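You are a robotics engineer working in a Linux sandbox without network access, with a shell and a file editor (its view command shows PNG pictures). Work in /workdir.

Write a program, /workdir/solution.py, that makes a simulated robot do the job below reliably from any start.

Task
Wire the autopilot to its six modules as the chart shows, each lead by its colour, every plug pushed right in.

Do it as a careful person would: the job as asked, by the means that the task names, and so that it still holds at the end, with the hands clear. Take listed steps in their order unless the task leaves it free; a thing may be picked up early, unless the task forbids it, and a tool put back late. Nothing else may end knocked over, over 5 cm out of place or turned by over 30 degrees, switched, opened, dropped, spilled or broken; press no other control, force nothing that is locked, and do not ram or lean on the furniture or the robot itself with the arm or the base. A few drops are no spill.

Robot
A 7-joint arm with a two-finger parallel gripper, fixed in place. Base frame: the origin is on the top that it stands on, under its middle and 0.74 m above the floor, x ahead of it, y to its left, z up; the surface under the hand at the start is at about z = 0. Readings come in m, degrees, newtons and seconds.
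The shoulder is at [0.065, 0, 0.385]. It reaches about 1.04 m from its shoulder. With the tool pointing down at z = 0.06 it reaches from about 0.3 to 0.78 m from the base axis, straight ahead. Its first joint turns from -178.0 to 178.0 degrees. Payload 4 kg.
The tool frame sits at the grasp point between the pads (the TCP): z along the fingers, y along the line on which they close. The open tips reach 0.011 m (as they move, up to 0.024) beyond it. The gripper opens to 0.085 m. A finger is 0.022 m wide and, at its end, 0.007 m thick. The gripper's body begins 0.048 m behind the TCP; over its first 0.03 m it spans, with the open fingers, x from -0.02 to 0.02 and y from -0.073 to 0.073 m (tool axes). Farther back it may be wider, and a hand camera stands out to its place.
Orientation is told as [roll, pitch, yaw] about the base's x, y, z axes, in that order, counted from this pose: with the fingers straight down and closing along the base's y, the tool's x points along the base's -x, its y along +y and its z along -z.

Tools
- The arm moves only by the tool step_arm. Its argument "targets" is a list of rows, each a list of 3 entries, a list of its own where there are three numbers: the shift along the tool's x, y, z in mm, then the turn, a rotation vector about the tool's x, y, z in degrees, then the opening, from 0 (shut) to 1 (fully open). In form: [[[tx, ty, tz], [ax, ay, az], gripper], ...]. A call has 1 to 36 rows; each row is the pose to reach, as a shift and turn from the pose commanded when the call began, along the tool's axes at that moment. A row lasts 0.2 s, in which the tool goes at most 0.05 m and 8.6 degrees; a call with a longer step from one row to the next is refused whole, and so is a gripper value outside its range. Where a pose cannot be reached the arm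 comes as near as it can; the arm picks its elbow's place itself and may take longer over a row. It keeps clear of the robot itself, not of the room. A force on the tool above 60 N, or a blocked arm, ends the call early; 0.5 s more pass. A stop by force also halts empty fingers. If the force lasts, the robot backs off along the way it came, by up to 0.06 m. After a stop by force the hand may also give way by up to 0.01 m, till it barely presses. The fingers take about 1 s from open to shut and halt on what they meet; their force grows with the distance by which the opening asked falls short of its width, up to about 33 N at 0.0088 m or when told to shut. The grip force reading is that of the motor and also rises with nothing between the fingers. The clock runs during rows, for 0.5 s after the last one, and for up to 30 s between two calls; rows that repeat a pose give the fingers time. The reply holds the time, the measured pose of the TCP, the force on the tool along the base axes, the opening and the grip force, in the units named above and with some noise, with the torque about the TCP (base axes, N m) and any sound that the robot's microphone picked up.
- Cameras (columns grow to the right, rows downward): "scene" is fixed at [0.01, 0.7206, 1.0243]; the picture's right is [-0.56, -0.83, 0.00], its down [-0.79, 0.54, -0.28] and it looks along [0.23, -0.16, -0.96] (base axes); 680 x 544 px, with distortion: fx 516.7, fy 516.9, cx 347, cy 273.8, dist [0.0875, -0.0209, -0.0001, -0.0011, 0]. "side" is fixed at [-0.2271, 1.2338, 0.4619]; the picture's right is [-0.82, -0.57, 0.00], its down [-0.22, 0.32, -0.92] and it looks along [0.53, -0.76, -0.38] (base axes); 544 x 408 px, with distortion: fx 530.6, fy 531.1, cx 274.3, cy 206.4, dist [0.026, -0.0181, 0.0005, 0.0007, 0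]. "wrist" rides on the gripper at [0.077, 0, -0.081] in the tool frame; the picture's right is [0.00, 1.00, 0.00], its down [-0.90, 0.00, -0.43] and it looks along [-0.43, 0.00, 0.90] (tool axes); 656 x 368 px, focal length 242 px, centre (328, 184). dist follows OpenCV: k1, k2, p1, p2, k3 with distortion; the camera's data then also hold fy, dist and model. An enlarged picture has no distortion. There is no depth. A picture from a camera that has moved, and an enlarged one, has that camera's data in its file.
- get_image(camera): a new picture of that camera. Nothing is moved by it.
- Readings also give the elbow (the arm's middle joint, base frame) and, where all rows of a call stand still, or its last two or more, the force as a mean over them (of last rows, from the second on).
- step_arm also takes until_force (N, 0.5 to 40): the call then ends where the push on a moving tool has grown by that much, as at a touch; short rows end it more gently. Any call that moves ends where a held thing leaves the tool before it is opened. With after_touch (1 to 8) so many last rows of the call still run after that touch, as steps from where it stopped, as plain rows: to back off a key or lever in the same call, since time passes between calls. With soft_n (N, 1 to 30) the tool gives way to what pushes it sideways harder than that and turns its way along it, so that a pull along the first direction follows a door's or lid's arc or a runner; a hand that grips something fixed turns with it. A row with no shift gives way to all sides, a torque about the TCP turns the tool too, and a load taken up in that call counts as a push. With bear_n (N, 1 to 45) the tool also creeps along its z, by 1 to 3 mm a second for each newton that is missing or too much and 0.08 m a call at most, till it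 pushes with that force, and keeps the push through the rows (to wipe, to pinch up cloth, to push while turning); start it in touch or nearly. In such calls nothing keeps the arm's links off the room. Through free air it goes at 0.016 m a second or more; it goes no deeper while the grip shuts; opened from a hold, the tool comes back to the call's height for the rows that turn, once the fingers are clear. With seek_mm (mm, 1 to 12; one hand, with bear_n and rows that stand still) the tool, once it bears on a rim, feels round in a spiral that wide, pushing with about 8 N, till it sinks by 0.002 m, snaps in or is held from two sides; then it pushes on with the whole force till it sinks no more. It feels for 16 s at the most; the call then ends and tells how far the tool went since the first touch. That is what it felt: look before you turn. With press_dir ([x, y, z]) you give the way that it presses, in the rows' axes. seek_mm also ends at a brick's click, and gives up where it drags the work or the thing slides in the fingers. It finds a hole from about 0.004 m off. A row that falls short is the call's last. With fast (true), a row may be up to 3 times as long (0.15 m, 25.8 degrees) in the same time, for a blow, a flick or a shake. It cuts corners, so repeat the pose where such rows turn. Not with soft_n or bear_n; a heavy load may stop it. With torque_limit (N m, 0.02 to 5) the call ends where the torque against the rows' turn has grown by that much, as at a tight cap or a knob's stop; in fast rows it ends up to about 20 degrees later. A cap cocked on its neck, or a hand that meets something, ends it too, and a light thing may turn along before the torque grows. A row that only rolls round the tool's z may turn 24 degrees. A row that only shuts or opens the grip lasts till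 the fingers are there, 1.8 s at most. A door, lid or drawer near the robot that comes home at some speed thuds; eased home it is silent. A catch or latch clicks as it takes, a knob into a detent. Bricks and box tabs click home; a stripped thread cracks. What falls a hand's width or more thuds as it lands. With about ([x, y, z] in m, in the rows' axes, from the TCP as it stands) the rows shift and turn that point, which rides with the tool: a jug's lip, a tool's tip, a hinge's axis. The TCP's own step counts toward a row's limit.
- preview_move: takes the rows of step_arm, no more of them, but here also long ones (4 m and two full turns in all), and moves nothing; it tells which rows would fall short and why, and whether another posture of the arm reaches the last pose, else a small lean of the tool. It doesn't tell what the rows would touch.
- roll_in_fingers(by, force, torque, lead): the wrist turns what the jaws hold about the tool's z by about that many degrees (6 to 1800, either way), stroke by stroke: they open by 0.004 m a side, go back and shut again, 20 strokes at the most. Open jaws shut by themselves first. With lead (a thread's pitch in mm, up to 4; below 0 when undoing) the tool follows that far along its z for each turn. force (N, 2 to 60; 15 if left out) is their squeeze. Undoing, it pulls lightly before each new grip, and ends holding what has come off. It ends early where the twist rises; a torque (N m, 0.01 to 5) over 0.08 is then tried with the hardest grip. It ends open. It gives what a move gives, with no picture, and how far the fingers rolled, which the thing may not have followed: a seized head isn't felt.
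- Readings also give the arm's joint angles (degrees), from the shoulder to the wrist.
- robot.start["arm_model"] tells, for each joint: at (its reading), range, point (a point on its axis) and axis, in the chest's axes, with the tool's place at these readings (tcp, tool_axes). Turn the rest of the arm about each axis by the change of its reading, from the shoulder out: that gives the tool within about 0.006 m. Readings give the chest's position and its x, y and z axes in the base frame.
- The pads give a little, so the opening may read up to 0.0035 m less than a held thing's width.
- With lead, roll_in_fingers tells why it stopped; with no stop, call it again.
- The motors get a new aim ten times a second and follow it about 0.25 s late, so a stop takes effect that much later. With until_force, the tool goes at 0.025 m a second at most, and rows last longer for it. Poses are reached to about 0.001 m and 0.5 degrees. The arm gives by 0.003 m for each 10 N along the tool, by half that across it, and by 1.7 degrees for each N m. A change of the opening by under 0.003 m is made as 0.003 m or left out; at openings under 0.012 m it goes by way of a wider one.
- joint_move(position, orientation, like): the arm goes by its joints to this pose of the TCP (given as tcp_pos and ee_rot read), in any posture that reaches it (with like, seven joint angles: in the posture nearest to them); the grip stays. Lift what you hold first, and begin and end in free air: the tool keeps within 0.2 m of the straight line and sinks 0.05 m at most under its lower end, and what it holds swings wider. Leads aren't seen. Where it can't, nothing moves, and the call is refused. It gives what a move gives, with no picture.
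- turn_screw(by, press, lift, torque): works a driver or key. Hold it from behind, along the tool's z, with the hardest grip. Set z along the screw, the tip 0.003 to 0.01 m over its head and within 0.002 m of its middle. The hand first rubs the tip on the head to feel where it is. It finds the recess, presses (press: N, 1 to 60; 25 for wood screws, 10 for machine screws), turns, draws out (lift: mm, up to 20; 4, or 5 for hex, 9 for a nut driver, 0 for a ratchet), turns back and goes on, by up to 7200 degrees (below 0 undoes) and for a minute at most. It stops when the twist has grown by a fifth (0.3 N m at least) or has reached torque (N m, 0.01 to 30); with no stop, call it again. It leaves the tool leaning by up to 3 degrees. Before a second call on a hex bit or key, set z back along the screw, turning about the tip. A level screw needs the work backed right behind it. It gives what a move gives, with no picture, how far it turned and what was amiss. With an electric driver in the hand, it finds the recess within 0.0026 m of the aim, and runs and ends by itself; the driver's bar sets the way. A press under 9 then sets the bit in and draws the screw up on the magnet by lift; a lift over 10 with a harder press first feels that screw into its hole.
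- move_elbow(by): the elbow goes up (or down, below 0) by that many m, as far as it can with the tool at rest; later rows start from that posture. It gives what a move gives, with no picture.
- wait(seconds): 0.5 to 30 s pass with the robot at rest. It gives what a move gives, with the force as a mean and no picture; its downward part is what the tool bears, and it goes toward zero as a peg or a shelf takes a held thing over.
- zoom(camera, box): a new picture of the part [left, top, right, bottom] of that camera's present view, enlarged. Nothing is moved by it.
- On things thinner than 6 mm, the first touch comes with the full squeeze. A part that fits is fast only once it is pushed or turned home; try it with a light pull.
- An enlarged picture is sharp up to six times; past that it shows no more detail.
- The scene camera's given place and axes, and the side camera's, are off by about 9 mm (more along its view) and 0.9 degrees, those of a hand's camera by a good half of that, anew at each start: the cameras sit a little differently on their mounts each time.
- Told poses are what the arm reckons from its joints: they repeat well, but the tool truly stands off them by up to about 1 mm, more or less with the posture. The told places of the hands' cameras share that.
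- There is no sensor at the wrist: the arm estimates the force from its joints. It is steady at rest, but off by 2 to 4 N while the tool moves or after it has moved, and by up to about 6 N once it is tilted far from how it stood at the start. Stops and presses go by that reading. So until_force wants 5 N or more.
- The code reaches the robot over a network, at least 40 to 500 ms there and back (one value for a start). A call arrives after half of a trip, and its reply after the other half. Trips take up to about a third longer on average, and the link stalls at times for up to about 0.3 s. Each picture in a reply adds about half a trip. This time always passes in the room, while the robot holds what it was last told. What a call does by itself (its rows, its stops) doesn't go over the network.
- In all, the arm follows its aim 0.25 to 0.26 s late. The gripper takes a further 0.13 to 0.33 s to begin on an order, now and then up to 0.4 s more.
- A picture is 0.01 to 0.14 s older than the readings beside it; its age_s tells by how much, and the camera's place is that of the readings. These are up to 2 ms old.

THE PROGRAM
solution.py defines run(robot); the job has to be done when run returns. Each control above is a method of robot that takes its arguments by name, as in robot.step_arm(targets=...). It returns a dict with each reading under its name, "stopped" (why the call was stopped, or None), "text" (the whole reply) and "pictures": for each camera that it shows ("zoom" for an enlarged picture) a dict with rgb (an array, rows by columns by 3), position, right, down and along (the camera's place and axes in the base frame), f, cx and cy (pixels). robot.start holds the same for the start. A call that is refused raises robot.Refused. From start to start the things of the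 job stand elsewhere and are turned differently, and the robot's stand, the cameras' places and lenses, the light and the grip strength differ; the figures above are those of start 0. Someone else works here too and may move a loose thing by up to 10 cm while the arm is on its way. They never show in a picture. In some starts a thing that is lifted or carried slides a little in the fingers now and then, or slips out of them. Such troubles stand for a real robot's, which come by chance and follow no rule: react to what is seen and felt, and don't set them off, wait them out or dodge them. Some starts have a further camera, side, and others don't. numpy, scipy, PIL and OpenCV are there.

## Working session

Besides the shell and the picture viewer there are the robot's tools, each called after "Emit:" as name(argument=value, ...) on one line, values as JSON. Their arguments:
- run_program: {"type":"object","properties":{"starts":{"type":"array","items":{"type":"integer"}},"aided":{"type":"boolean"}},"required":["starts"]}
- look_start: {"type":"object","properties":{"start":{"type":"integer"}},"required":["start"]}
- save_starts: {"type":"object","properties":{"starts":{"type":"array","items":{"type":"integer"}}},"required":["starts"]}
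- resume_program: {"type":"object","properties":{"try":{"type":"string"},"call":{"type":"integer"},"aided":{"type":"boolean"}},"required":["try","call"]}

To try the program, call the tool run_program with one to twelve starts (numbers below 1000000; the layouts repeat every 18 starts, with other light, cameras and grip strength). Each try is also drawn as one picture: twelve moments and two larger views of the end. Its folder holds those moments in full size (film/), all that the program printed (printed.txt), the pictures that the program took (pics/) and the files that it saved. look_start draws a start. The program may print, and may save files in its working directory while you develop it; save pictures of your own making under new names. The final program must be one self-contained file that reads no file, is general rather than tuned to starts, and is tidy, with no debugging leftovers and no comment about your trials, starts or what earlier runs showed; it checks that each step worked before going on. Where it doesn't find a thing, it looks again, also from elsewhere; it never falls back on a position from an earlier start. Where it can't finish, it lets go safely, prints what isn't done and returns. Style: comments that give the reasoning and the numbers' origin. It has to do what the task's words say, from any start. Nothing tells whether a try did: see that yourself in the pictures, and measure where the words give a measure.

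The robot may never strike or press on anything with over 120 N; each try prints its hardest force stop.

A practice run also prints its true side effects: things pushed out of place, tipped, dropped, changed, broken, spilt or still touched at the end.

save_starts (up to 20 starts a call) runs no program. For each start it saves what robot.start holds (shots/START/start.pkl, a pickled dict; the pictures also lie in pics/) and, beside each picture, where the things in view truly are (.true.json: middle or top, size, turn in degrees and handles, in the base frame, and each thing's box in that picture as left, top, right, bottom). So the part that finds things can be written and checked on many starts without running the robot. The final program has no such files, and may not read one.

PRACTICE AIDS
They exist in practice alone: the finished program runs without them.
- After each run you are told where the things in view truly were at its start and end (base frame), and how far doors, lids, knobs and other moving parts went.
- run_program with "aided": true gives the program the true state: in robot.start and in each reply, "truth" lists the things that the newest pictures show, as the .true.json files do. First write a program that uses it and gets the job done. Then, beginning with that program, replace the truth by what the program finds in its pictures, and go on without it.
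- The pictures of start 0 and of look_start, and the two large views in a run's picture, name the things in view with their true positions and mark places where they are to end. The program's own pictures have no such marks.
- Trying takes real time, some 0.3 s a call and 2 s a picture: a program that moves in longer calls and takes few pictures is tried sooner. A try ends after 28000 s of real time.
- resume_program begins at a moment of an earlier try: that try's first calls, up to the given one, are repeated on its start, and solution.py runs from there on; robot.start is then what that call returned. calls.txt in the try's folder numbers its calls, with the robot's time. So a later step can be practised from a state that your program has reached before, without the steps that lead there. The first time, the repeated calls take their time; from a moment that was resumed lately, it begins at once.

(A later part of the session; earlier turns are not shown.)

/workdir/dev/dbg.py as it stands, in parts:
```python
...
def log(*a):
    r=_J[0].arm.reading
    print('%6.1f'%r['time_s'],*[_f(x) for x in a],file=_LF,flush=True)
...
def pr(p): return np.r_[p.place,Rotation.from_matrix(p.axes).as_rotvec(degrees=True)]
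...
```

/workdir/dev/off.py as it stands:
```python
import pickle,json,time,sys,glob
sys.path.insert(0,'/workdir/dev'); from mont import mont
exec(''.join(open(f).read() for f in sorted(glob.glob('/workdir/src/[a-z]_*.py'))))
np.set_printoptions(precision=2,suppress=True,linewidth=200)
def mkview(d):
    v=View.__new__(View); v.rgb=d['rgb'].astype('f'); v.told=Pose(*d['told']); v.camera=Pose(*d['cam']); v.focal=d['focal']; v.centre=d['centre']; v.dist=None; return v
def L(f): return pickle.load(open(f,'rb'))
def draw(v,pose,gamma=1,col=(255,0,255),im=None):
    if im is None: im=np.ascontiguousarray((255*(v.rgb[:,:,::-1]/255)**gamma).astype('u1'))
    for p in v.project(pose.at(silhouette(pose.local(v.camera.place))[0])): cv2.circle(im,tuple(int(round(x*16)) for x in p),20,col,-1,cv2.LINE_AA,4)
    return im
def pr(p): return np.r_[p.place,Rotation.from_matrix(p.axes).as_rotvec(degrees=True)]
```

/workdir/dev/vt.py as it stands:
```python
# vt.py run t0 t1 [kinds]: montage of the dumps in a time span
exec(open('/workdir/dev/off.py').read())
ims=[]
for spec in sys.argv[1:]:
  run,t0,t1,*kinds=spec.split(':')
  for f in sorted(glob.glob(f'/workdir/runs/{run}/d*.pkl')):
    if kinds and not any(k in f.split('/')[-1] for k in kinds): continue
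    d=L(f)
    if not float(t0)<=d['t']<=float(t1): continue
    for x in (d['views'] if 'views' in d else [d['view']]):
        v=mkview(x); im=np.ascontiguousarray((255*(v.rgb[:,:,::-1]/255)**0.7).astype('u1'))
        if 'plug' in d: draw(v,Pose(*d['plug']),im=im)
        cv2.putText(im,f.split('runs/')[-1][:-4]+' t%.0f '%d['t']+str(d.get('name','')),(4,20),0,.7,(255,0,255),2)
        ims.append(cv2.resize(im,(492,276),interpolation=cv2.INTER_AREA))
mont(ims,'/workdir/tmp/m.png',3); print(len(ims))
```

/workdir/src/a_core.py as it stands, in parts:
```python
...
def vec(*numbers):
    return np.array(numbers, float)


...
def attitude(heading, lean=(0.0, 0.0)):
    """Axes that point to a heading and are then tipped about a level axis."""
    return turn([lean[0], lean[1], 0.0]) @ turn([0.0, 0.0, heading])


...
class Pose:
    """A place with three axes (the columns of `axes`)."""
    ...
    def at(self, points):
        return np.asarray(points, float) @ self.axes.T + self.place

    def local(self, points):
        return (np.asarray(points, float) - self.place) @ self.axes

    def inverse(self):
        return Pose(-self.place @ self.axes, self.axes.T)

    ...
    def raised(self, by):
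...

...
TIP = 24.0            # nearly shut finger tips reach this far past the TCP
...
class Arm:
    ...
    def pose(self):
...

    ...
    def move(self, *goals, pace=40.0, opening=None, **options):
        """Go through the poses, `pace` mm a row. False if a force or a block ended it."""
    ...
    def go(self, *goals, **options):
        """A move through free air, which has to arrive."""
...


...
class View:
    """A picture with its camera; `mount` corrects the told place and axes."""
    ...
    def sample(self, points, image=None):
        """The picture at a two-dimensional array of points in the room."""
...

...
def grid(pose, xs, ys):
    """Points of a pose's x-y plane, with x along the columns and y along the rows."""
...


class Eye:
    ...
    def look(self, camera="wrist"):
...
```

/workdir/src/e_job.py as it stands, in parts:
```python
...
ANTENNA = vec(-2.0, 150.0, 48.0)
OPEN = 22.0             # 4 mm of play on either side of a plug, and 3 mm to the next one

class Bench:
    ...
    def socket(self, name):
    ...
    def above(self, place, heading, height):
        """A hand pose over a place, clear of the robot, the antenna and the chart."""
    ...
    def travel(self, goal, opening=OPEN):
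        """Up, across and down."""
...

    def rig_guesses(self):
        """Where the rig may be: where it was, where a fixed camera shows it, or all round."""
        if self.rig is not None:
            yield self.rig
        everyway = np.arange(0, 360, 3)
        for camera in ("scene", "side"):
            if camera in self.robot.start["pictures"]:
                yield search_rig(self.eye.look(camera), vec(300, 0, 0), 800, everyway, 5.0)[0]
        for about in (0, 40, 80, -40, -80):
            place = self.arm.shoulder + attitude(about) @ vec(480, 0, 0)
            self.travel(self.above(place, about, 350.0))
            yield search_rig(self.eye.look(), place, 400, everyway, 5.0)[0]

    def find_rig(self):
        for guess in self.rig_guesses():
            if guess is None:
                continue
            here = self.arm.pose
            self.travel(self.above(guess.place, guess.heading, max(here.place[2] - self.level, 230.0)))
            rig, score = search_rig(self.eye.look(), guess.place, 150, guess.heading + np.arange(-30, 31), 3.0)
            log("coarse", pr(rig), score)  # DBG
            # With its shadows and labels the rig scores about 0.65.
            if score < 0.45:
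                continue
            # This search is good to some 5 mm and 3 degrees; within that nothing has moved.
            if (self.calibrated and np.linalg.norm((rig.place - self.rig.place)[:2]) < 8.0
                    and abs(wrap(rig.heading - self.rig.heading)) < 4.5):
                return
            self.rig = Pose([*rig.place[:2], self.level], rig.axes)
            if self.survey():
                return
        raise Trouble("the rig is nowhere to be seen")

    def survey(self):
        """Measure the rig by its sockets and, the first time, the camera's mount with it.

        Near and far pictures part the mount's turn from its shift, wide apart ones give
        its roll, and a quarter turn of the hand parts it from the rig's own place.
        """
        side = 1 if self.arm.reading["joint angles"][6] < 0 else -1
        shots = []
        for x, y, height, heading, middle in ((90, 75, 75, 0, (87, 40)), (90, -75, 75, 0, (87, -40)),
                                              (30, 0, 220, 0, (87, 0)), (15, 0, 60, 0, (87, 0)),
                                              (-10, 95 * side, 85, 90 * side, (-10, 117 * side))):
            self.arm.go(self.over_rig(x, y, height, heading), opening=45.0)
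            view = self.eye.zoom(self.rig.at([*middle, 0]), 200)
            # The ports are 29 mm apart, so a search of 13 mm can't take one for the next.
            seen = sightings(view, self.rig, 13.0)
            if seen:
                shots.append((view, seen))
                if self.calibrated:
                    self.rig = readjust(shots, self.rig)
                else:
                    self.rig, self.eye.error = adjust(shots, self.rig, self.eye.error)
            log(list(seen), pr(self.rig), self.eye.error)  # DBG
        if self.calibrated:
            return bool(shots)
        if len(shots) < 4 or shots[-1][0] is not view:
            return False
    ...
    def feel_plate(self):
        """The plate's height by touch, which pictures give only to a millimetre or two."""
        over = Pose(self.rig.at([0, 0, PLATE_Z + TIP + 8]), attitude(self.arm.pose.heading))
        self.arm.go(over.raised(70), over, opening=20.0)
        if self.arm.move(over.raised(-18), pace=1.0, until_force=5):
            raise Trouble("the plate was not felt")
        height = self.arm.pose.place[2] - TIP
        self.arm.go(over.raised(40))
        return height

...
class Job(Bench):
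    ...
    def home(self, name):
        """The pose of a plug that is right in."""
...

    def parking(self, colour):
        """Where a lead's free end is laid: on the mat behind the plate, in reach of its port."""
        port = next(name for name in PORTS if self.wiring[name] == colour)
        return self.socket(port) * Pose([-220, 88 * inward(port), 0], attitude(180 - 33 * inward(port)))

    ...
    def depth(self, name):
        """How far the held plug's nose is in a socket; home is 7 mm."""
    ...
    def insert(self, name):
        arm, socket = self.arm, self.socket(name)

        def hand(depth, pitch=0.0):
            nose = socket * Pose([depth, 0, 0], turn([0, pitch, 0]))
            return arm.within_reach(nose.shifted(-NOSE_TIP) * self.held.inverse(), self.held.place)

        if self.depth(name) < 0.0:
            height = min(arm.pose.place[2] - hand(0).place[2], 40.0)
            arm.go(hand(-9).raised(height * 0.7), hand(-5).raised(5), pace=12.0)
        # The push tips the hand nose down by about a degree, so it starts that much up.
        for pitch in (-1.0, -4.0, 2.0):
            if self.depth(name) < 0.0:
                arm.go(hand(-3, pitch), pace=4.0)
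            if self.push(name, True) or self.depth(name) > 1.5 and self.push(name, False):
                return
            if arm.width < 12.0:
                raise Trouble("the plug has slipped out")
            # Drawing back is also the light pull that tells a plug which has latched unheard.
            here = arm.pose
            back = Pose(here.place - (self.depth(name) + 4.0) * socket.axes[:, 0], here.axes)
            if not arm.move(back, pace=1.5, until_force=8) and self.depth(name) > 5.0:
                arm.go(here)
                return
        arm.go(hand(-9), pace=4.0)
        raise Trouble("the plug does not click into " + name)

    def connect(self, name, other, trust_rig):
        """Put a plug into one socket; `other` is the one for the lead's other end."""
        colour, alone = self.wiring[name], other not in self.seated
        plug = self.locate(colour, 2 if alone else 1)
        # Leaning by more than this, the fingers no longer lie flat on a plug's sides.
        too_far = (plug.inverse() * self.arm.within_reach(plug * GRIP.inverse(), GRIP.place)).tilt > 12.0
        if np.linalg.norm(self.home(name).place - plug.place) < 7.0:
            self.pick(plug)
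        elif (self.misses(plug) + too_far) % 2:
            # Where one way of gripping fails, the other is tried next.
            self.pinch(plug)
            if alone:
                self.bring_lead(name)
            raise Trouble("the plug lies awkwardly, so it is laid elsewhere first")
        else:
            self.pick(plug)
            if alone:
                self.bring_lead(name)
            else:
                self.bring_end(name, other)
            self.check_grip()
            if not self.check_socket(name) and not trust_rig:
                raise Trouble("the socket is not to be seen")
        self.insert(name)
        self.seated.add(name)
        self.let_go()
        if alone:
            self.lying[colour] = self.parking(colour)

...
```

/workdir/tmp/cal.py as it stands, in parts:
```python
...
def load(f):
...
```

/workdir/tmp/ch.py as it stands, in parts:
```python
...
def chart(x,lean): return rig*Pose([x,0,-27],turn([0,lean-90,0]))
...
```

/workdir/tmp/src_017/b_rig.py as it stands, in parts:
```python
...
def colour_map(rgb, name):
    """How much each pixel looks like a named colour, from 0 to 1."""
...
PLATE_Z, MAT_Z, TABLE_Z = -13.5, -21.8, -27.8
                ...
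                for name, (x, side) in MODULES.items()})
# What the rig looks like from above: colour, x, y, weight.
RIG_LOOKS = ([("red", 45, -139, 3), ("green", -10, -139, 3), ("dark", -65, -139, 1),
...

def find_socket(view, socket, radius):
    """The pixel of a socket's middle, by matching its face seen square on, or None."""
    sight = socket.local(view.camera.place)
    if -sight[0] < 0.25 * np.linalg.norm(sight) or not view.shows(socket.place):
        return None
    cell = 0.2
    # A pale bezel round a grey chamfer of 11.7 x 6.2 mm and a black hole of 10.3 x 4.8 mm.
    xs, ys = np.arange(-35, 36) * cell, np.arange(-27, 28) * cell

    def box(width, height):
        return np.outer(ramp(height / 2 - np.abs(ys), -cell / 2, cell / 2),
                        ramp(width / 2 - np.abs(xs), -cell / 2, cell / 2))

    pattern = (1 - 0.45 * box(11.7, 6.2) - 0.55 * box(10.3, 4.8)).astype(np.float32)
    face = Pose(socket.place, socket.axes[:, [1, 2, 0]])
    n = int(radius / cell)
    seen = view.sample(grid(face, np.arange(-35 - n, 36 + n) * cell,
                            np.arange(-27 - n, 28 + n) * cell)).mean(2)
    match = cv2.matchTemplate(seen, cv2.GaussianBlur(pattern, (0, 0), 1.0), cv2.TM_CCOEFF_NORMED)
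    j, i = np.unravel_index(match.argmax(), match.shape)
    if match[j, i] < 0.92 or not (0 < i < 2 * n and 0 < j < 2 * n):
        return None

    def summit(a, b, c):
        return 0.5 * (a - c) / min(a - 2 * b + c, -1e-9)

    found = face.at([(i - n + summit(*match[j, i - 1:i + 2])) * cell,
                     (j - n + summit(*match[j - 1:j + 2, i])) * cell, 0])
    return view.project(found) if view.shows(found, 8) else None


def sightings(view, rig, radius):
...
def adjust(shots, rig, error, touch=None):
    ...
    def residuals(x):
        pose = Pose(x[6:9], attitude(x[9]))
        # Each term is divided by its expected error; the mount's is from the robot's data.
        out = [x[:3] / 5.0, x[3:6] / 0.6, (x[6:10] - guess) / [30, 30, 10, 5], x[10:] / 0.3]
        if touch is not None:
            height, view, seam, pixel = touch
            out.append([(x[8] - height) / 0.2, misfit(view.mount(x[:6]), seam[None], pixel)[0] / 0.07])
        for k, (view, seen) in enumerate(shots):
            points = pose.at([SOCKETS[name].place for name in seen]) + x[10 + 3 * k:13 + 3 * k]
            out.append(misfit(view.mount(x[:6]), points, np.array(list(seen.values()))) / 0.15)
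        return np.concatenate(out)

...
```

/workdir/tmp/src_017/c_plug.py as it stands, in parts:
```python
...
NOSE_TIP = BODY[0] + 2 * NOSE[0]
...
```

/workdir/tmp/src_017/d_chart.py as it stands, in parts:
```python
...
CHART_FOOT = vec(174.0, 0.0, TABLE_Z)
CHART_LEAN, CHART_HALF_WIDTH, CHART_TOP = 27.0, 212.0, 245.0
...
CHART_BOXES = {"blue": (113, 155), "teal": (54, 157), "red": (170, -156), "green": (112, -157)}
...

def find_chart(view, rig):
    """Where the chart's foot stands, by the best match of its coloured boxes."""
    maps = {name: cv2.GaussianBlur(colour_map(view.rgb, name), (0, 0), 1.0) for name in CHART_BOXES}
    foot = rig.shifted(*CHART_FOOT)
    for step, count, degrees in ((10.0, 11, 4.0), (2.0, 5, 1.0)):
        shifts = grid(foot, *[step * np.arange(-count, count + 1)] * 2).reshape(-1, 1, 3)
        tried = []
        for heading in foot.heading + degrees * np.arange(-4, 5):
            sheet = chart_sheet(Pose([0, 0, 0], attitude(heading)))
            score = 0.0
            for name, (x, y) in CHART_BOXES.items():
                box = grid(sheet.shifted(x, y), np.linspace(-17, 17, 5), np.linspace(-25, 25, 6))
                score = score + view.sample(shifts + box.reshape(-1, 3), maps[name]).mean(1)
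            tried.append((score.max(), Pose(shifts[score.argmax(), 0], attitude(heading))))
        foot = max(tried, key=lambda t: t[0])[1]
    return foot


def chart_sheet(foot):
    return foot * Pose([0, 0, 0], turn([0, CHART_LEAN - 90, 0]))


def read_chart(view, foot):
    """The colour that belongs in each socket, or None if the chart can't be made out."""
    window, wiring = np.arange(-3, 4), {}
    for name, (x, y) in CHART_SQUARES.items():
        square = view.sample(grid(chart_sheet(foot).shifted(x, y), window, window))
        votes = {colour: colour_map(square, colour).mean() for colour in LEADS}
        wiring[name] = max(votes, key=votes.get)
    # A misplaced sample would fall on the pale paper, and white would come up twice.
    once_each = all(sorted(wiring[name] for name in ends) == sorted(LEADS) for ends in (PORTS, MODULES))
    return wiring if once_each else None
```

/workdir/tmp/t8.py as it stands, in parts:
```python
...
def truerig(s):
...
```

```bash
cd /workdir && python3 - <<'EOF'
p='src/b_rig.py'; s=open(p).read()
a=s.index('# What the rig looks like from above'); b=s.index('def find_socket')
s=s[:a]+'''# What the rig looks like from above, in groups: how many mm they may stray, and coloured points.
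RIG_LOOKS = [(0, [("red", 45, -139, 12), ("green", -10, -139, 12), ("blue", -10, 139, 12), ("teal", -65, 139, 12)]),
             (0, [("dark", 110, y, 12) for y in (-75, -50, -25, 0, 25, 50, 75)] + [("dark", -65, -139, 12)]
              + [("grey", x, y, 12) for x in (-70, 55) for y in (-80, 0, 80)]
              + [("grey", 105, y, 12) for y in (-130, 130)])]
SOCKET_HEIGHT = 30.0   # over the robot's top; only a first guess, it is measured later


def search_rig(views, looks, middle, half, headings, cell):
    """The rig's pose that best explains some pictures, and a score up to 1.

    A point counts if any picture shows its colour. The groups' scores are multiplied,
    so that all of them have to be there.
    """
    steps, rim = np.arange(-half - 350, half + 350, cell), int(350 / cell)
    inner, box, maps = len(steps) - 2 * rim, int(30 / cell) | 1, {}
    for stray, group in looks:
        for name, z in {(name, z) for name, _, _, z in group}:
            level = grid(Pose([*middle[:2], SOCKET_HEIGHT + z], np.eye(3)), steps, steps)
            seen = np.max([cv2.blur(colour_map(view.sample(level), name), (box, box)) for view in views], 0)
            maps[name, z] = cv2.dilate(seen, np.ones((int(2 * stray / cell) | 1,) * 2))
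    tried = []
    for heading in headings:
        axes, score = attitude(heading), 1.0
        for _, group in looks:
            corners = np.rint([axes @ look[1:] for look in group] / np.float64(cell)).astype(int) + rim
            score = score * np.mean([maps[name, z][j:j + inner, i:i + inner]
                                     for (name, _, _, z), (i, j, _) in zip(group, corners)], 0)
        j, i = np.unravel_index(score.argmax(), score.shape)
        place = [middle[0] + steps[i + rim], middle[1] + steps[j + rim], SOCKET_HEIGHT]
        tried.append((Pose(place, axes), max(float(score[j, i]), 0.0) ** (1 / len(looks))))
    return max(tried, key=lambda t: t[1])


'''+s[b:]
s=s.replace('''    """The pixel of a socket's middle, by matching its face seen square on, or None."""''','''    """The pixel of a socket's middle, by matching its face seen square on, or None.

    The socket may be `radius` mm off on the table.
    """''')
s=s.replace('''    n = int(radius / cell)
    seen = view.sample(grid(face, np.arange(-35 - n, 36 + n) * cell,
                            np.arange(-27 - n, 28 + n) * cell)).mean(2)''','''    # Seen steeply, a small shift on the table is a large one up or down the face.
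    n, m = int(radius / cell), int(radius / cell * max(1.0, -sight[2] / sight[0]))
    seen = view.sample(grid(face, np.arange(-35 - n, 36 + n) * cell,
                            np.arange(-27 - m, 28 + m) * cell)).mean(2)''')
s=s.replace("0 < j < 2 * n):","0 < j < 2 * m):").replace("(j - n + summit","(j - m + summit")
s=s.replace("out = [x[:3] / 5.0,","out = [x[:3] / [4.0, 4.0, 8.0],")
s=s.replace("np.rint([axes @ look[1:] for look in group] / np.float64(cell))","np.rint(np.array([look[1:] for look in group]) @ axes.T / cell)")
open(p,'w').write(s)

p='src/d_chart.py'; s=open(p).read()
a=s.index('def chart_sheet'); b=s.index('def read_chart')
sheet=s[a:b]; s=s[:a]+s[b:]
s=s.replace('def find_chart(',sheet+'''# The drawing alone could pass for the rig; the rig with the chart behind it can't be mistaken.
SCENE_LOOKS = RIG_LOOKS + [(22, [(name, *CHART_FOOT + chart_sheet(Pose([6, 0, 0], np.eye(3))).at([x, y, 0]))
                                 for name, (x, y) in CHART_BOXES.items()])]


def find_chart(''')
open(p,'w').write(s)
EOF
sed -n '1,11p' tmp/t8.py > tmp/t10.py; cat >> tmp/t10.py <<'EOF'
np.set_printoptions(precision=2); R=[];F=[]
for s in range(78):
    st=L(f'shots/{s}/start.pkl'); T=truerig(s); V={k:View(p) for k,p in st['pictures'].items()}
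    t0=time.time(); r,sc=search_rig([V['scene'],V['wrist']],SCENE_LOOKS,vec(300,0,0),700,np.arange(0,360,4),6.0)
    R.append([*pr(T.inverse()*r)[[0,1,5]],sc,time.time()-t0])
R=np.array(R); print(R.min(0),R.max(0),np.sort(R[:,3])[:6])
for run in sorted(glob.glob('runs/01[79]_start*')):
    s=int(run.split('start')[1]); T=truerig(s)
    f=sorted(glob.glob(run+'/pics/0*_wrist.png'))[1]
    p=json.load(open(f[:-3]+'json')); p['rgb']=cv2.imread(f)[:,:,::-1]
    for k in ('position','right','down','along','f','cx','cy'): assert k in p,p.keys()
    r,sc=search_rig([View(p)],RIG_LOOKS,T.place,150,T.heading+np.arange(-30,31),3.0)
    print(s,pr(T.inverse()*r)[[0,1,5]],round(sc,2))
EOF
python3 tmp/t10.py
```

```text
Traceback (most recent call last):
  File "/workdir/tmp/t10.py", line 11, in <module>
    RL=[(n,(x,y,12),w) for n,x,y,w in RIG_LOOKS]
                           ^^^^^^^
ValueError: not enough values to unpack (expected 4, got 2)
```

```bash
cd /workdir && sed -i '11d' tmp/t10.py && sed -n '3,10p' tmp/t8.py >> dev/off.py && python3 tmp/t10.py
```

```text
[-36.05 -20.32  -5.73   0.55   0.33] [22.82 26.51  8.    0.82  0.63] [0.55 0.56 0.58 0.59 0.62 0.64]
0 [ 1.04  0.96 -2.  ] 0.68
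1 [-6.36 -4.96 -3.  ] 0.58
2 [-2.06 -4.98 -3.  ] 0.68
3 [ 0.97 -2.02 -1.  ] 0.69
5 [-2.  1. -2.] 0.72
9 [-2.19 -7.95 -1.  ] 0.69
18 [-1.85  4.07 -2.  ] 0.65
19 [-4.25  5.65 -3.  ] 0.67
20 [ 3.91 -8.05 -3.  ] 0.66
21 [-4.93  4.08 -3.  ] 0.55
22 [-11.  -5.  -2.] 0.65
23 [-2. -5. -2.] 0.65
24 [193.68 -15.23  28.  ] 0.19
25 [-5.    0.99 -2.  ] 0.69
26 [ 1.41  0.   -2.  ] 0.6
27 [-5.05 -1.87 -3.  ] 0.73
28 [ 3.91 -5.07 -3.  ] 0.67
29 [-1.7  10.06 -2.  ] 0.61
```

```bash
cd /workdir && python3 - <<'EOF'
p='src/e_job.py'; s=open(p).read()
a=s.index('    def rig_guesses(self):'); b=s.index('            # With its shadows and labels')
s=s[:a]+'''    def rig_guesses(self):
        """Where the rig may be: where it was, or where the cameras show it from here or all round."""
        if self.rig is not None:
            yield self.rig
        for about in (None, 0, 45, 90, -45, -90):
            if about is not None:
                # High up and near the robot, neither the chart nor a wall is in the way.
                self.travel(self.above(self.arm.shoulder + attitude(about) @ vec(330, 0, 0), about, 380.0))
            guess, score = search_rig([self.eye.look("scene"), self.eye.look()], SCENE_LOOKS,
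                                      vec(300, 0, 0), 700, np.arange(0, 360, 4), 6.0)
            log("guess", pr(guess), score)  # DBG
            if score > RIG_SCORE:
                yield guess

    def find_rig(self):
        for guess in self.rig_guesses():
            # At this height the tips also clear the chart.
            self.travel(self.above(guess.at([-20, 0, 0]), guess.heading, CHART_TOP + 45.0))
            rig, score = search_rig([self.eye.look()], RIG_LOOKS, guess.place, 150,
                                    guess.heading + np.arange(-30, 31), 3.0)
            log("coarse", pr(rig), score)  # DBG
'''+s[b:]
s=s.replace('''            # With its shadows and labels the rig scores about 0.65.
            if score < 0.45:
''','''            if score < RIG_SCORE:
''')
s=s.replace('''OPEN = 22.0 ''','''RIG_SCORE = 0.42        # with its shadows and labels the rig scores 0.55 to 0.8
OPEN = 22.0 ''')
s=s.replace('''((90, 75, 75, 0, (87, 40)), (90, -75, 75, 0, (87, -40)),
                                              (30, 0, 220, 0, (87, 0)), (15, 0, 60, 0, (87, 0)),''','''((30, 0, 220, 0, (87, 0)), (90, 75, 75, 0, (87, 40)),
                                              (90, -75, 75, 0, (87, -40)), (15, 0, 60, 0, (87, 0)),''')
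s=s.replace('''            seen = sightings(view, self.rig, 13.0)
            if seen:''','''            seen = sightings(view, self.rig, 13.0)
            if not (shots or self.calibrated or len(seen) >= 4):
                return False    # the hand goes no lower over something that may not be the rig
            if seen:''')
s=s.replace('''        over = Pose(self.rig.at([0, 0, PLATE_Z + TIP + 8]), attitude(self.arm.pose.heading))
        self.arm.go(over.raised(70), over, opening=20.0)
        if self.arm.move(over.raised(-18), pace=1.0, until_force=5):''','''        over = Pose(self.rig.at([0, 0, PLATE_Z + TIP + 20]), attitude(self.arm.pose.heading))
        self.arm.go(over.raised(60), over, opening=20.0)
        if self.arm.move(over.raised(-45), pace=1.0, until_force=5):''')
s=s.replace("which pictures give only to a millimetre or two.","which pictures give only to a centimetre.")
s=s.replace('''        self.arm.go(over.raised(40))
        return height''','''        self.arm.go(over.raised(30))
        return height''')
s=s.replace('''        if self.depth(name) < 0.0:
            height = min''','''        if not self.begun(name, arm.pose * self.held):
            height = min''')
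s=s.replace('''            if self.depth(name) < 0.0:
                arm.go(hand(-3, pitch), pace=4.0)''','''            if not self.begun(name, arm.pose * self.held):
                arm.go(hand(-3, pitch), pace=4.0)''')
s=s.replace('''        if np.linalg.norm(self.home(name).place - plug.place) < 7.0:
''','''        if self.begun(name, plug):
''')
s=s.replace('''    def parking(self, colour):''','''    def begun(self, name, plug):
        """Whether a plug's nose is in a socket."""
        x, y, z = self.socket(name).local(plug.at([NOSE_TIP, 0, 0]))
        return 1.0 < x < 10.0 and np.hypot(y, z) < 3.0

    def parking(self, colour):''')
open(p,'w').write(s)
EOF
for s in 19 26 28 23; do echo "== $s"; grep -B2 -A1 "stopped in row.*limit\|left the tool" runs/019_start$s/moves.txt | grep -v "^--" | cut -c1-200 | head -14; grep -B4 "fell short\|was stopped" runs/019_start$s/log.txt | cut -c1-200; done
```

```text
== 19
 787.9 20.0s  8 rows miss [ 0.1  0.2 -0.7] at [677.8 259.4 279.9] h -45.1 t 0.3 F [ 0.1 -0.3 -0.7] w 22.0 q [ 13  63 -43  34  38  91 100]  
 798.0 10.1s 22 rows miss [-0.6 -1.4  0.1] at [860.1 111.6 280. ] h 151.8 t 19.8 F [-0.5 -0.1 -0.7] w 22.0 q [  5  69 -22  16  22  76 -40]  
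 800.3  2.3s 11 rows miss [-82.9  91.1 132.8] at [978.2  43.7 218.4] h 142.0 t 38.1 F [-0.1  0.8  1.3] w 22.0 q [  4  82 -17   6  24  55 -46]  stopped in row 7: the force on the tool passed its limit 
 801.8  1.5s  1 rows miss [-0.5  4.2  1.1] at [977.7  47.9 219.5] h 142.8 t 37.9 F [-0.1  1.2  0.6] w 25.6 q [  4  82 -18   4  24  56 -44]   stops so far: 1, the hardest at 69 N
 855.4 22.2s  8 rows miss [ 0.  -0.4  0.1] at [677.7 258.8 280.7] h -45.0 t 0.2 F [-0.3  0.1 -0.4] w 22.0 q [ 13  62 -39  35  33  90 101]   stops so far: 1, the hardest at 69 N
 865.7 10.3s 23 rows miss [ 0.3 -0.6  0.7] at [859.8 114.6 281.4] h 145.3 t 19.6 F [-0.7  0.5 -0.9] w 22.0 q [  6  69 -17  14  16  77 -45]   stops so far: 1, the hardest at 69 N
 867.7  2.0s 10 rows miss [-86.5  81.1 131. ] at [971.4  39.5 216.6] h 136.9 t 38.0 F [-0.1  1.5 -0.1] w 21.6 q [  2  77 -12  18  18  48 -51]  stopped in row 6: the force on the tool passed its limit 
 869.2  1.5s  1 rows miss [-1.8 -0.1 -0.3] at [969.6  39.4 216.3] h 137.2 t 37.2 F [-0.1  2.   1.4] w 25.6 q [  2  78 -13  16  18  50 -50]   stops so far: 2, the hardest at 69 N
 767.9 spot white 75.00 [[0.15, [ 167. -166.  -16.   -6.   -1.  -81.]], [0.13, [ 150. -109.  -16.   -2.   -1.  -89.]], [0.11, [ 165. -111.  -17.    1.    1.   90.]]]
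 767.9 spot white 75.00 [[0.13, [ 163.   52.  -16.   -1.    0. -172.]], [0.12, [151.  74. -17.   2.  -0. -74.]]]
 787.9 spot white 480 [[0.52, [ 455.  325.  -17.   -1.    8. -173.]], [0.45, [ 470.  327.  -17.    0.    5. -174.]], [0.45, [ 484.  329.  -17.   -1.   -0. -175.]], [0.30, [ 212.  268.  -17.   -0.    2
 787.9 spot white 75.00 [[0.36, [ 489.  330.  -17.   -0.    8. -171.]], [0.21, [ 503.  332.  -17.   -2.    9. -172.]], [0.20, [ 477.  328.  -16.   -3.    7. -172.]], [0.15, [ 436.  301.  -17.   -1.   
 800.3 TROUBLE GPS the arm was stopped: stopped in row 7: the force on the tool passed its limit at 69 N (the readings are from after the stop); the commanded pose is now the measured one
--
 833.2 spot white 75.00 [[0.17, [ 160.   50.  -17.    1.   -2. -170.]], [0.16, [162. -20. -17.  -4.   1. -92.]], [0.13, [151.  73. -17.   1.   1. -73.]]]
 833.2 spot white 75.00 [[0.13, [-141. -348.  -17.   -0.    1.  -90.]], [0.12, [-142. -305.  -17.   -1.    2.  -90.]], [0.12, [-142. -325.  -17.   -1.    1.  -90.]]]
 855.4 spot white 480 [[0.49, [ 466.  326.  -17.   -0.    9. -173.]], [0.40, [ 480.  328.  -17.    0.    4. -174.]], [0.39, [ -74. -175.  -17.    4.   -2.   94.]], [0.32, [ 277.  278.  -17.   -2.    3
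 855.4 spot white 75.00 [[0.34, [ 489.  331.  -17.   -0.   14. -177.]], [0.22, [ 477.  328.  -16.   -1.    5. -172.]], [0.18, [ 503.  332.  -17.   -3.    4. -172.]], [0.16, [ 438.  301.  -17.   -0.   
 867.7 TROUBLE GPS the arm was stopped: stopped in row 6: the force on the tool passed its limit at 60 N (the readings are from after the stop); the commanded pose is now the measured one
== 26
 216.2 push I2C False False [109.5  23.1  58.1] [-2.3 -0.2  0.4] 14.40
 255.4 push I2C True False [1.9 0.7 1.4] [-4.7 -3.1 -1.2] 14.00
 259.4 push I2C False True [8.2 0.1 1.3] [-2.3 -2.5 -0.8] 14.00
 268.9    likeness [0.00, 0.00]
 274.8 TROUBLE RANGE the arm fell short of its goal
== 28
1057.6 spot purple 75.00 [[0.28, [-41. -15.  -9.  -7.   0. 143.]]]
1070.0    likeness [0.17, 0.14]
1079.3 spot purple 480 [[0.33, [ 325. -217.  -17.    8.   -1.  122.]], [0.13, [-41. -13.  -8.  -6.   2. 150.]]]
1079.3 spot purple 75.00 [[0.56, [ 325. -218.  -17.  -11.   11.  -37.]]]
1085.7 TROUBLE ESC the arm fell short of its goal
== 23
 697.6  1.0s  2 rows miss [-0.1  0.4  1.4] at [188.  768.   36.3] h -179.6 t 11.1 F [ 0.7 -0.4  1.9] w 22.0 q [ 82  84   8  24  -9  62 -78]  
 699.0  1.4s  1 rows miss [ 0.3 -0.5  0.5] at [188.4 767.2  35.7] h 179.9 t 11.1 F [ 0.7 -1.4  2.2] w 14.9 q [ 82  83   8  24  -9  62 -78]  
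 700.9  1.9s 13 rows miss [-100.9    0.4 -192.5] at [217.4 766.9 138.4] h 179.9 t 12.0 F [ 1.3  0.  -1.3] w 0.0 q [ 80  76   8  23  -9  69 -76]  stopped in row 5: the held thing left the tool; the com
 702.5  1.6s  1 rows miss [-0.1 -0.1 -0.2] at [217.3 766.8 138.2] h 179.9 t 12.0 F [ 0.9 -0.  -0.9] w 22.0 q [ 80  76   8  23  -9  69 -76]  
 680.5 spot red 75.00 [[0.69, [115. 320. -17.  -3.   0.   1.]]]
 692.1    likeness [0.72, 0.71]
 692.1 plug red [-118.5  320.9  -17.5    0.4   -0.1 -179.7]
 699.0 grip 14.90 lean 10.99 [  4.9   0.7 -22.3  11.   -1.6  -0.2] [ 0.7 -1.4  2.2]
 700.9 TROUBLE TELEM the arm was stopped: stopped in row 5: the held thing left the tool; the commanded pose is now the measured one
```

```bash
cd /workdir && awk '$1>259 && $1<285' runs/019_start26/moves.txt | cut -c1-260; awk '$1>259 && $1<310' runs/019_start26/log.txt | cut -c1-220;  grep -h "likeness \[0.00" -B1 runs/019_start26/log.txt | cut -c1-200 | head
```

```text
 259.4  4.0s 20 rows miss [-9.9 -8.9  0.4] at [ 592.8 -144.2   53.1] h 44.4 t 2.8 F [ 0.2 -3.4 -0.8] w 14.0 q [ -10   58   12   83  -20   41 -104] snap stopped in row 17: the force on the tool changed by as much as was asked; the commanded pose now lies on the
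 260.9  1.5s  1 rows miss [-2.2  2.1  2.2] at [ 592.  -143.2   54.1] h 44.9 t 3.2 F [-0.2 -2.4 -0.5] w 21.8 q [ -11   58   11   84  -20   40 -103]  
 262.3  1.4s  4 rows miss [-3.8  4.7  1.8] at [ 587.5 -140.9  100.8] h 44.4 t 3.5 F [-1.3 -1.4 -0.4] w 21.8 q [  -7   51   14   90  -19   38 -105]  
 267.5  5.2s 23 rows miss [-3.2  3.8 -5.6] at [ 360.  -172.2   80. ] h -168.3 t 3.3 F [-1.6 -0.6  0.8] w 21.8 q [-33  42  -6 129  41   8   0]  
 268.9  1.4s  3 rows miss [-2.3  2.4  0.3] at [ 383.8 -281.1   85.9] h -168.2 t 2.7 F [-1.7 -0.3  0.3] w 21.8 q [-56  47 -22 112  41  25  15]  
 274.8  5.9s 22 rows miss [-6.6  7.9  0.7] at [ 531.1 -170.4  281.3] h 44.9 t 2.2 F [-0.3 -0.3 -0.4] w 21.8 q [ -15   31    7   89   -2   59 -113]  
 276.1  1.3s  1 rows miss [-0.1  0.  -0.1] at [ 531.  -170.4  281.2] h 44.9 t 2.2 F [-0.3 -0.4 -0.3] w 26.1 q [ -15   31    6   88   -2   59 -113]  
 277.5  1.4s  4 rows miss [-0.  -0.4  0.3] at [ 530.  -169.4  326.5] h 44.9 t 2.2 F [-1.  -1.7  0.5] w 26.1 q [ -15   28    7   84   -2   66 -113]  
 278.7  1.2s  3 rows miss [-0.3 -0.5 -0.3] at [ 530.3 -185.9  326.2] h 45.0 t 0.1 F [-0.6 -0.9  0.8] w 21.8 q [ -18   30    7   81   -4   69 -110]  
 280.4  1.7s  4 rows miss [0.  0.  0.1] at [ 537.7 -178.3  280.7] h 45.0 t 0.1 F [-1.2 -0.8  0.7] w 21.8 q [ -16   33    7   84   -4   62 -111]  
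 284.3  3.9s  4 rows miss [0.1 0.  0.4] at [ 488.3 -227.8  281. ] h 45.0 t 0.2 F [ 1.1 -0.7 -0.4] w 21.8 q [ -23   30    8   90   -5   60 -103]  
 259.4 push I2C False True [8.2 0.1 1.3] [-2.3 -2.5 -0.8] 14.00
 268.9    likeness [0.00, 0.00]
 274.8 TROUBLE RANGE the arm fell short of its goal
 278.7 coarse [ 528.6 -187.4   30.     0.     0.    42. ] 0.58
 280.4 spot green 480 [[0.15, [ 312. -233.  -17.    4.    1.  156.]], [0.13, [ 301. -224.  -17.    2.   -1.  -57.]]]
 280.4 spot green 75.00 []
 280.4 spot green 75.00 []
 284.3 spot green 480 [[0.38, [-152.    7.  -17.   -5.    1.  179.]]]
 284.3 spot green 75.00 [[0.65, [-152.    7.  -17.   -5.    1.  177.]]]
 295.2    likeness [0.63, 0.64]
 295.2 plug green [-152.     6.5  -17.4  -11.9    0.2  176.7]
 302.2 grip 14.00 lean 7.71 [  4.8   0.2 -19.8   0.    0.1  -0.1] [ 0.5 -1.2  2.9]
 307.0 held w 14.00 [  4.8   0.  -19.8   0.    0.1   0. ] -> [  4.3   0.  -19.8   0.    3.1   0. ] 0.63
 307.0    shifts RANGE {RANGE:[ 0.1 -0.8]}
 104.2 push CAM True True [ 7.4 -0.4  0.6] [ 2.9 -3.2 -1.6] 14.00
 115.9    likeness [0.00, 0.00]
--
 259.4 push I2C False True [8.2 0.1 1.3] [-2.3 -2.5 -0.8] 14.00
 268.9    likeness [0.00, 0.00]
--
 418.3 coarse [ 528.9 -186.8   30.     0.     0.    42. ] 0.58
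 428.1    likeness [0.00, 0.00]
--
 504.1 push RC IN True True [ 6.8 -0.2  0.6] [ 3.7 -2.3 -0.7] 14.00
```

```bash
cd /workdir && awk '$1>205 && $1<260' runs/019_start26/moves.txt | cut -c1-600; echo;  grep -h "felt\|sank\|snap" runs/019_start27/moves.txt | cut -c1-700 | head -8
```

```text
 212.8 13.1s  3 rows miss [56.7 56.2  0.1] at [633.9 -69.3 110.6] h 45.1 t 0.1 F [-1.5 -2.1  0.7] w 14.4 q [   0   55   14   78  -15   49 -118]  
 216.2  3.4s 14 rows miss [ 0.4 -0.2  0.1] at [648.4 -55.4 110.7] h 45.1 t 0.1 F [-1.5 -1.8  0.4] w 14.4 q [   2   56   14   74  -15   51 -119]  
 224.0  7.8s 36 rows miss [-0. -0.  0.] at [610.3 -93.4 110.7] h 45.1 t 0.1 F [ 0.7 -1.4  1.2] w 14.4 q [  -2   53   14   82  -15   46 -114]  
 231.8  7.8s 36 rows miss [-0.7  0.3  0. ] at [ 571.7 -131.1  110.7] h 45.1 t 0.0 F [ 0.  -0.3  0.2] w 14.4 q [  -7   50   13   90  -15   42 -108]  
 233.2  1.4s  4 rows miss [0.5 0.4 0. ] at [ 568.7 -135.3  110.7] h 45.1 t 0.1 F [-1.3 -1.6  1.8] w 14.4 q [  -7   50   13   90  -15   42 -108]  
 237.2  4.0s 17 rows miss [-0.1  0.6  0.3] at [ 586.5 -154.2   51.1] h 45.2 t 9.8 F [-0.4 -1.8  1.1] w 14.4 q [ -16   61    8   76  -19   51 -101]  
 254.6 17.4s  3 rows miss [2.8 5.6 1.8] at [ 589.4 -149.1   52.7] h 44.8 t 5.6 F [-5.5 -7.7  1.9] w 14.0 q [ -13   59   10   81  -19   45 -102]   the tool went since the first touch: [0.0, 0.0027, 0.0018]
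 255.4  0.8s  1 rows miss [4.9 8.2 1.8] at [ 588.6 -149.4   52.7] h 44.9 t 5.8 F [-1.1 -5.5 -1.2] w 14.0 q [ -13   59   10   81  -20   45 -102]  
 259.4  4.0s 20 rows miss [-9.9 -8.9  0.4] at [ 592.8 -144.2   53.1] h 44.4 t 2.8 F [ 0.2 -3.4 -0.8] w 14.0 q [ -10   58   12   83  -20   41 -104] snap stopped in row 17: the force on the tool changed by as much as was asked; the commanded pose now lies on the row's line, as far along as the tool got stopped in row 17: the force on the tool changed by as much as was asked; the commanded pose now lies on the row's line, as far along as the tool got

  98.5  5.2s  3 rows miss [10.9  0.1  2.2] at [358.3 401.3  50.9] h 1.5 t 0.3 F [-9.2 -0.1  1.9] w 14.0 q [ 54  54   1  96  -1  30 129] snap stopped in row 3: it sank and bears again, or is held from two sides; the commanded pose is now the measured one the tool went since the first touch: [0.0071, -0.0003, 0.0013] stopped in row 3: it sank and bears again, or is held from two sides; the commanded pose is now the measured one
 145.2  3.7s  3 rows miss [  1.  -11.6   1.4] at [224.4 279.5  51.8] h -88.2 t 2.1 F [-1.9  7.5  0.7] w 14.0 q [ 57  46  -2 132 -27   0  61] snap stopped in row 3: it sank and bears again, or is held from two sides; the commanded pose is now the measured one the tool went since the first touch: [0.0005, -0.007, 0.0009] stopped in row 3: it sank and bears again, or is held from two sides; the commanded pose is now the measured one
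 222.2  5.0s  3 rows miss [11.2  0.4  1.4] at [359.4 372.2  50.1] h 1.7 t 0.8 F [-10.    0.9   2.1] w 14.0 q [ 35  56 -26 100  43  33  94] snap stopped in row 3: it sank and bears again, or is held from two sides; the commanded pose is now the measured one the tool went since the first touch: [0.0068, 0.0001, 0.0012] stopped in row 3: it sank and bears again, or is held from two sides; the commanded pose is now the measured one
 275.4  4.0s  3 rows miss [-0.6 10.7  2.3] at [219.8 487.3  52.8] h 90.7 t 2.2 F [-1.5 -8.3  2. ] w 14.0 q [  91   60   33   91  -42   45 -128] snap stopped in row 3: it sank and bears again, or is held from two sides; the commanded pose is now the measured one the tool went since the first touch: [-0.0009, 0.0074, 0.001] stopped in row 3: it sank and bears again, or is held from two sides; the commanded pose is now the measured one
 356.8  3.8s  3 rows miss [11.3  1.   1.4] at [357.7 430.8  51.4] h 1.4 t 1.2 F [-8.8 -0.9  2.4] w 14.0 q [ 41  59 -26  90  38  39  96] snap stopped in row 3: it sank and bears again, or is held from two sides; the commanded pose is now the measured one the tool went since the first touch: [0.0069, 0.0003, 0.0012] stopped in row 3: it sank and bears again, or is held from two sides; the commanded pose is now the measured one
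 681.4  8.1s  3 rows miss [2.1 1.6 2.6] at [357.4 345.1  52.5] h 2.1 t 5.0 F [-9.8 -2.   0. ] w 14.0 q [ 28  60 -36  99  51  45  89]  stopped in row 3: it sank and bears again, or is held from two sides; the commanded pose is now the measured one the tool went since the first touch: [0.0014, -0.0004, 0.0013] stopped in row 3: it sank and bears again, or is held from two sides; the commanded pose is now the measured one
 791.1  3.3s  3 rows miss [13.8  0.7 -0.4] at [361.5 343.5  52.2] h 1.3 t 1.2 F [-8.4  0.7  0.4] w 14.0 q [ 28  57 -33 104  54  36  85] snap stopped in row 3: it sank and bears again, or is held from two sides; the commanded pose is now the measured one the tool went since the first touch: [0.0081, 0.0002, -0.0005] stopped in row 3: it sank and bears again, or is held from two sides; the commanded pose is now the measured one
 867.0  8.2s  3 rows miss [-0.8 11.7  1.8] at [330.3 490.6  51.9] h 89.7 t 3.5 F [-1.6 -6.6  2.1] w 14.0 q [  76   63   29   78  -33   51 -129] snap stopped in row 3: it sank and bears again, or is held from two sides; the commanded pose is now the measured one the tool went since the first touch: [-0.001, 0.0072, 0.0014] stopped in row 3: it sank and bears again, or is held from two sides; the commanded pose is now the measured one
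```

```bash
cd /workdir && python3 - <<'EOF'
import re,glob,numpy as np
for run in sorted(glob.glob('runs/01[79]_start*')):
    o=[]
    for l in open(run+'/log.txt'):
        m=re.search(r'held w ([\d.]+) \[(.*?)\] -> \[(.*?)\]',l)
        if m:
            a,b=(np.array(m.group(k).split(),float) for k in (2,3)); o.append('%+.0f'%(b[0]-a[0])+('p%d'%(b[4]-a[4]) if abs(b[4]-a[4])>4 else '')+('r%d'%b[3] if abs(b[3])>4 else ''))
    print(run[5:],' '.join(o))
EOF
grep -c "left the tool" runs/01[79]_start*/moves.txt | grep -v ":0"; python3 dev/vt.py 019_start18:380:480:plug 019_start20:400:420:plug 019_start19:900:1300:plug
```

```text
017_start0 +2 +0 +0 +0 +2 +0 -0 +1 +2r16 +4 -0 +0r5 +0
017_start1 -1 -0 -1 +0 -1 -1 +0 +2 -1 +0 -2 -0
017_start2 +0 -0 +0 +1 -0 -0 -0 +0 +0 -4 -0 -0 +0
017_start3 +1 +1 -1 +0 -0 +0 -1 +2 +0 +1 -1 -0
017_start5 -0r4 +1 +0 +1 +0 +0 +1 -1 +0r4 +0 +2r6 +4p-12 -1 -0
017_start9 -0 -1 -0 -1 -0 -1 +0 +2 -1 -1 -1 -1 -1
019_start18 -1 -0 +0 -0 +0 +0 +3 +2 -0r6 -1r-5 -0
019_start19 -0 +0 +0 -0 -1 +0 +0 -0 +0 -1
019_start20 -1 -0 -0 -1 +0 +0 -0 +0 -0 -1
019_start21 
019_start22 
019_start23 -1 -0 -1 +0 +0 +2p6 -0 +0 -0r6 +0 -0 +1
019_start24 
019_start25 
019_start26 +0 -1 -1r-9 -0 -0 +0 -1r-7 -1 -0 -0 -1 -0 +0
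019_start27 -0 +0 -0 +0 +0 +0 +1 -1 -0 +0 -0 +0 -0 +1
019_start28 +1 +1 +0 +0 +1 +0 +0 +0r7 +2 +2
019_start29 
runs/019_start23/moves.txt:1
28
```

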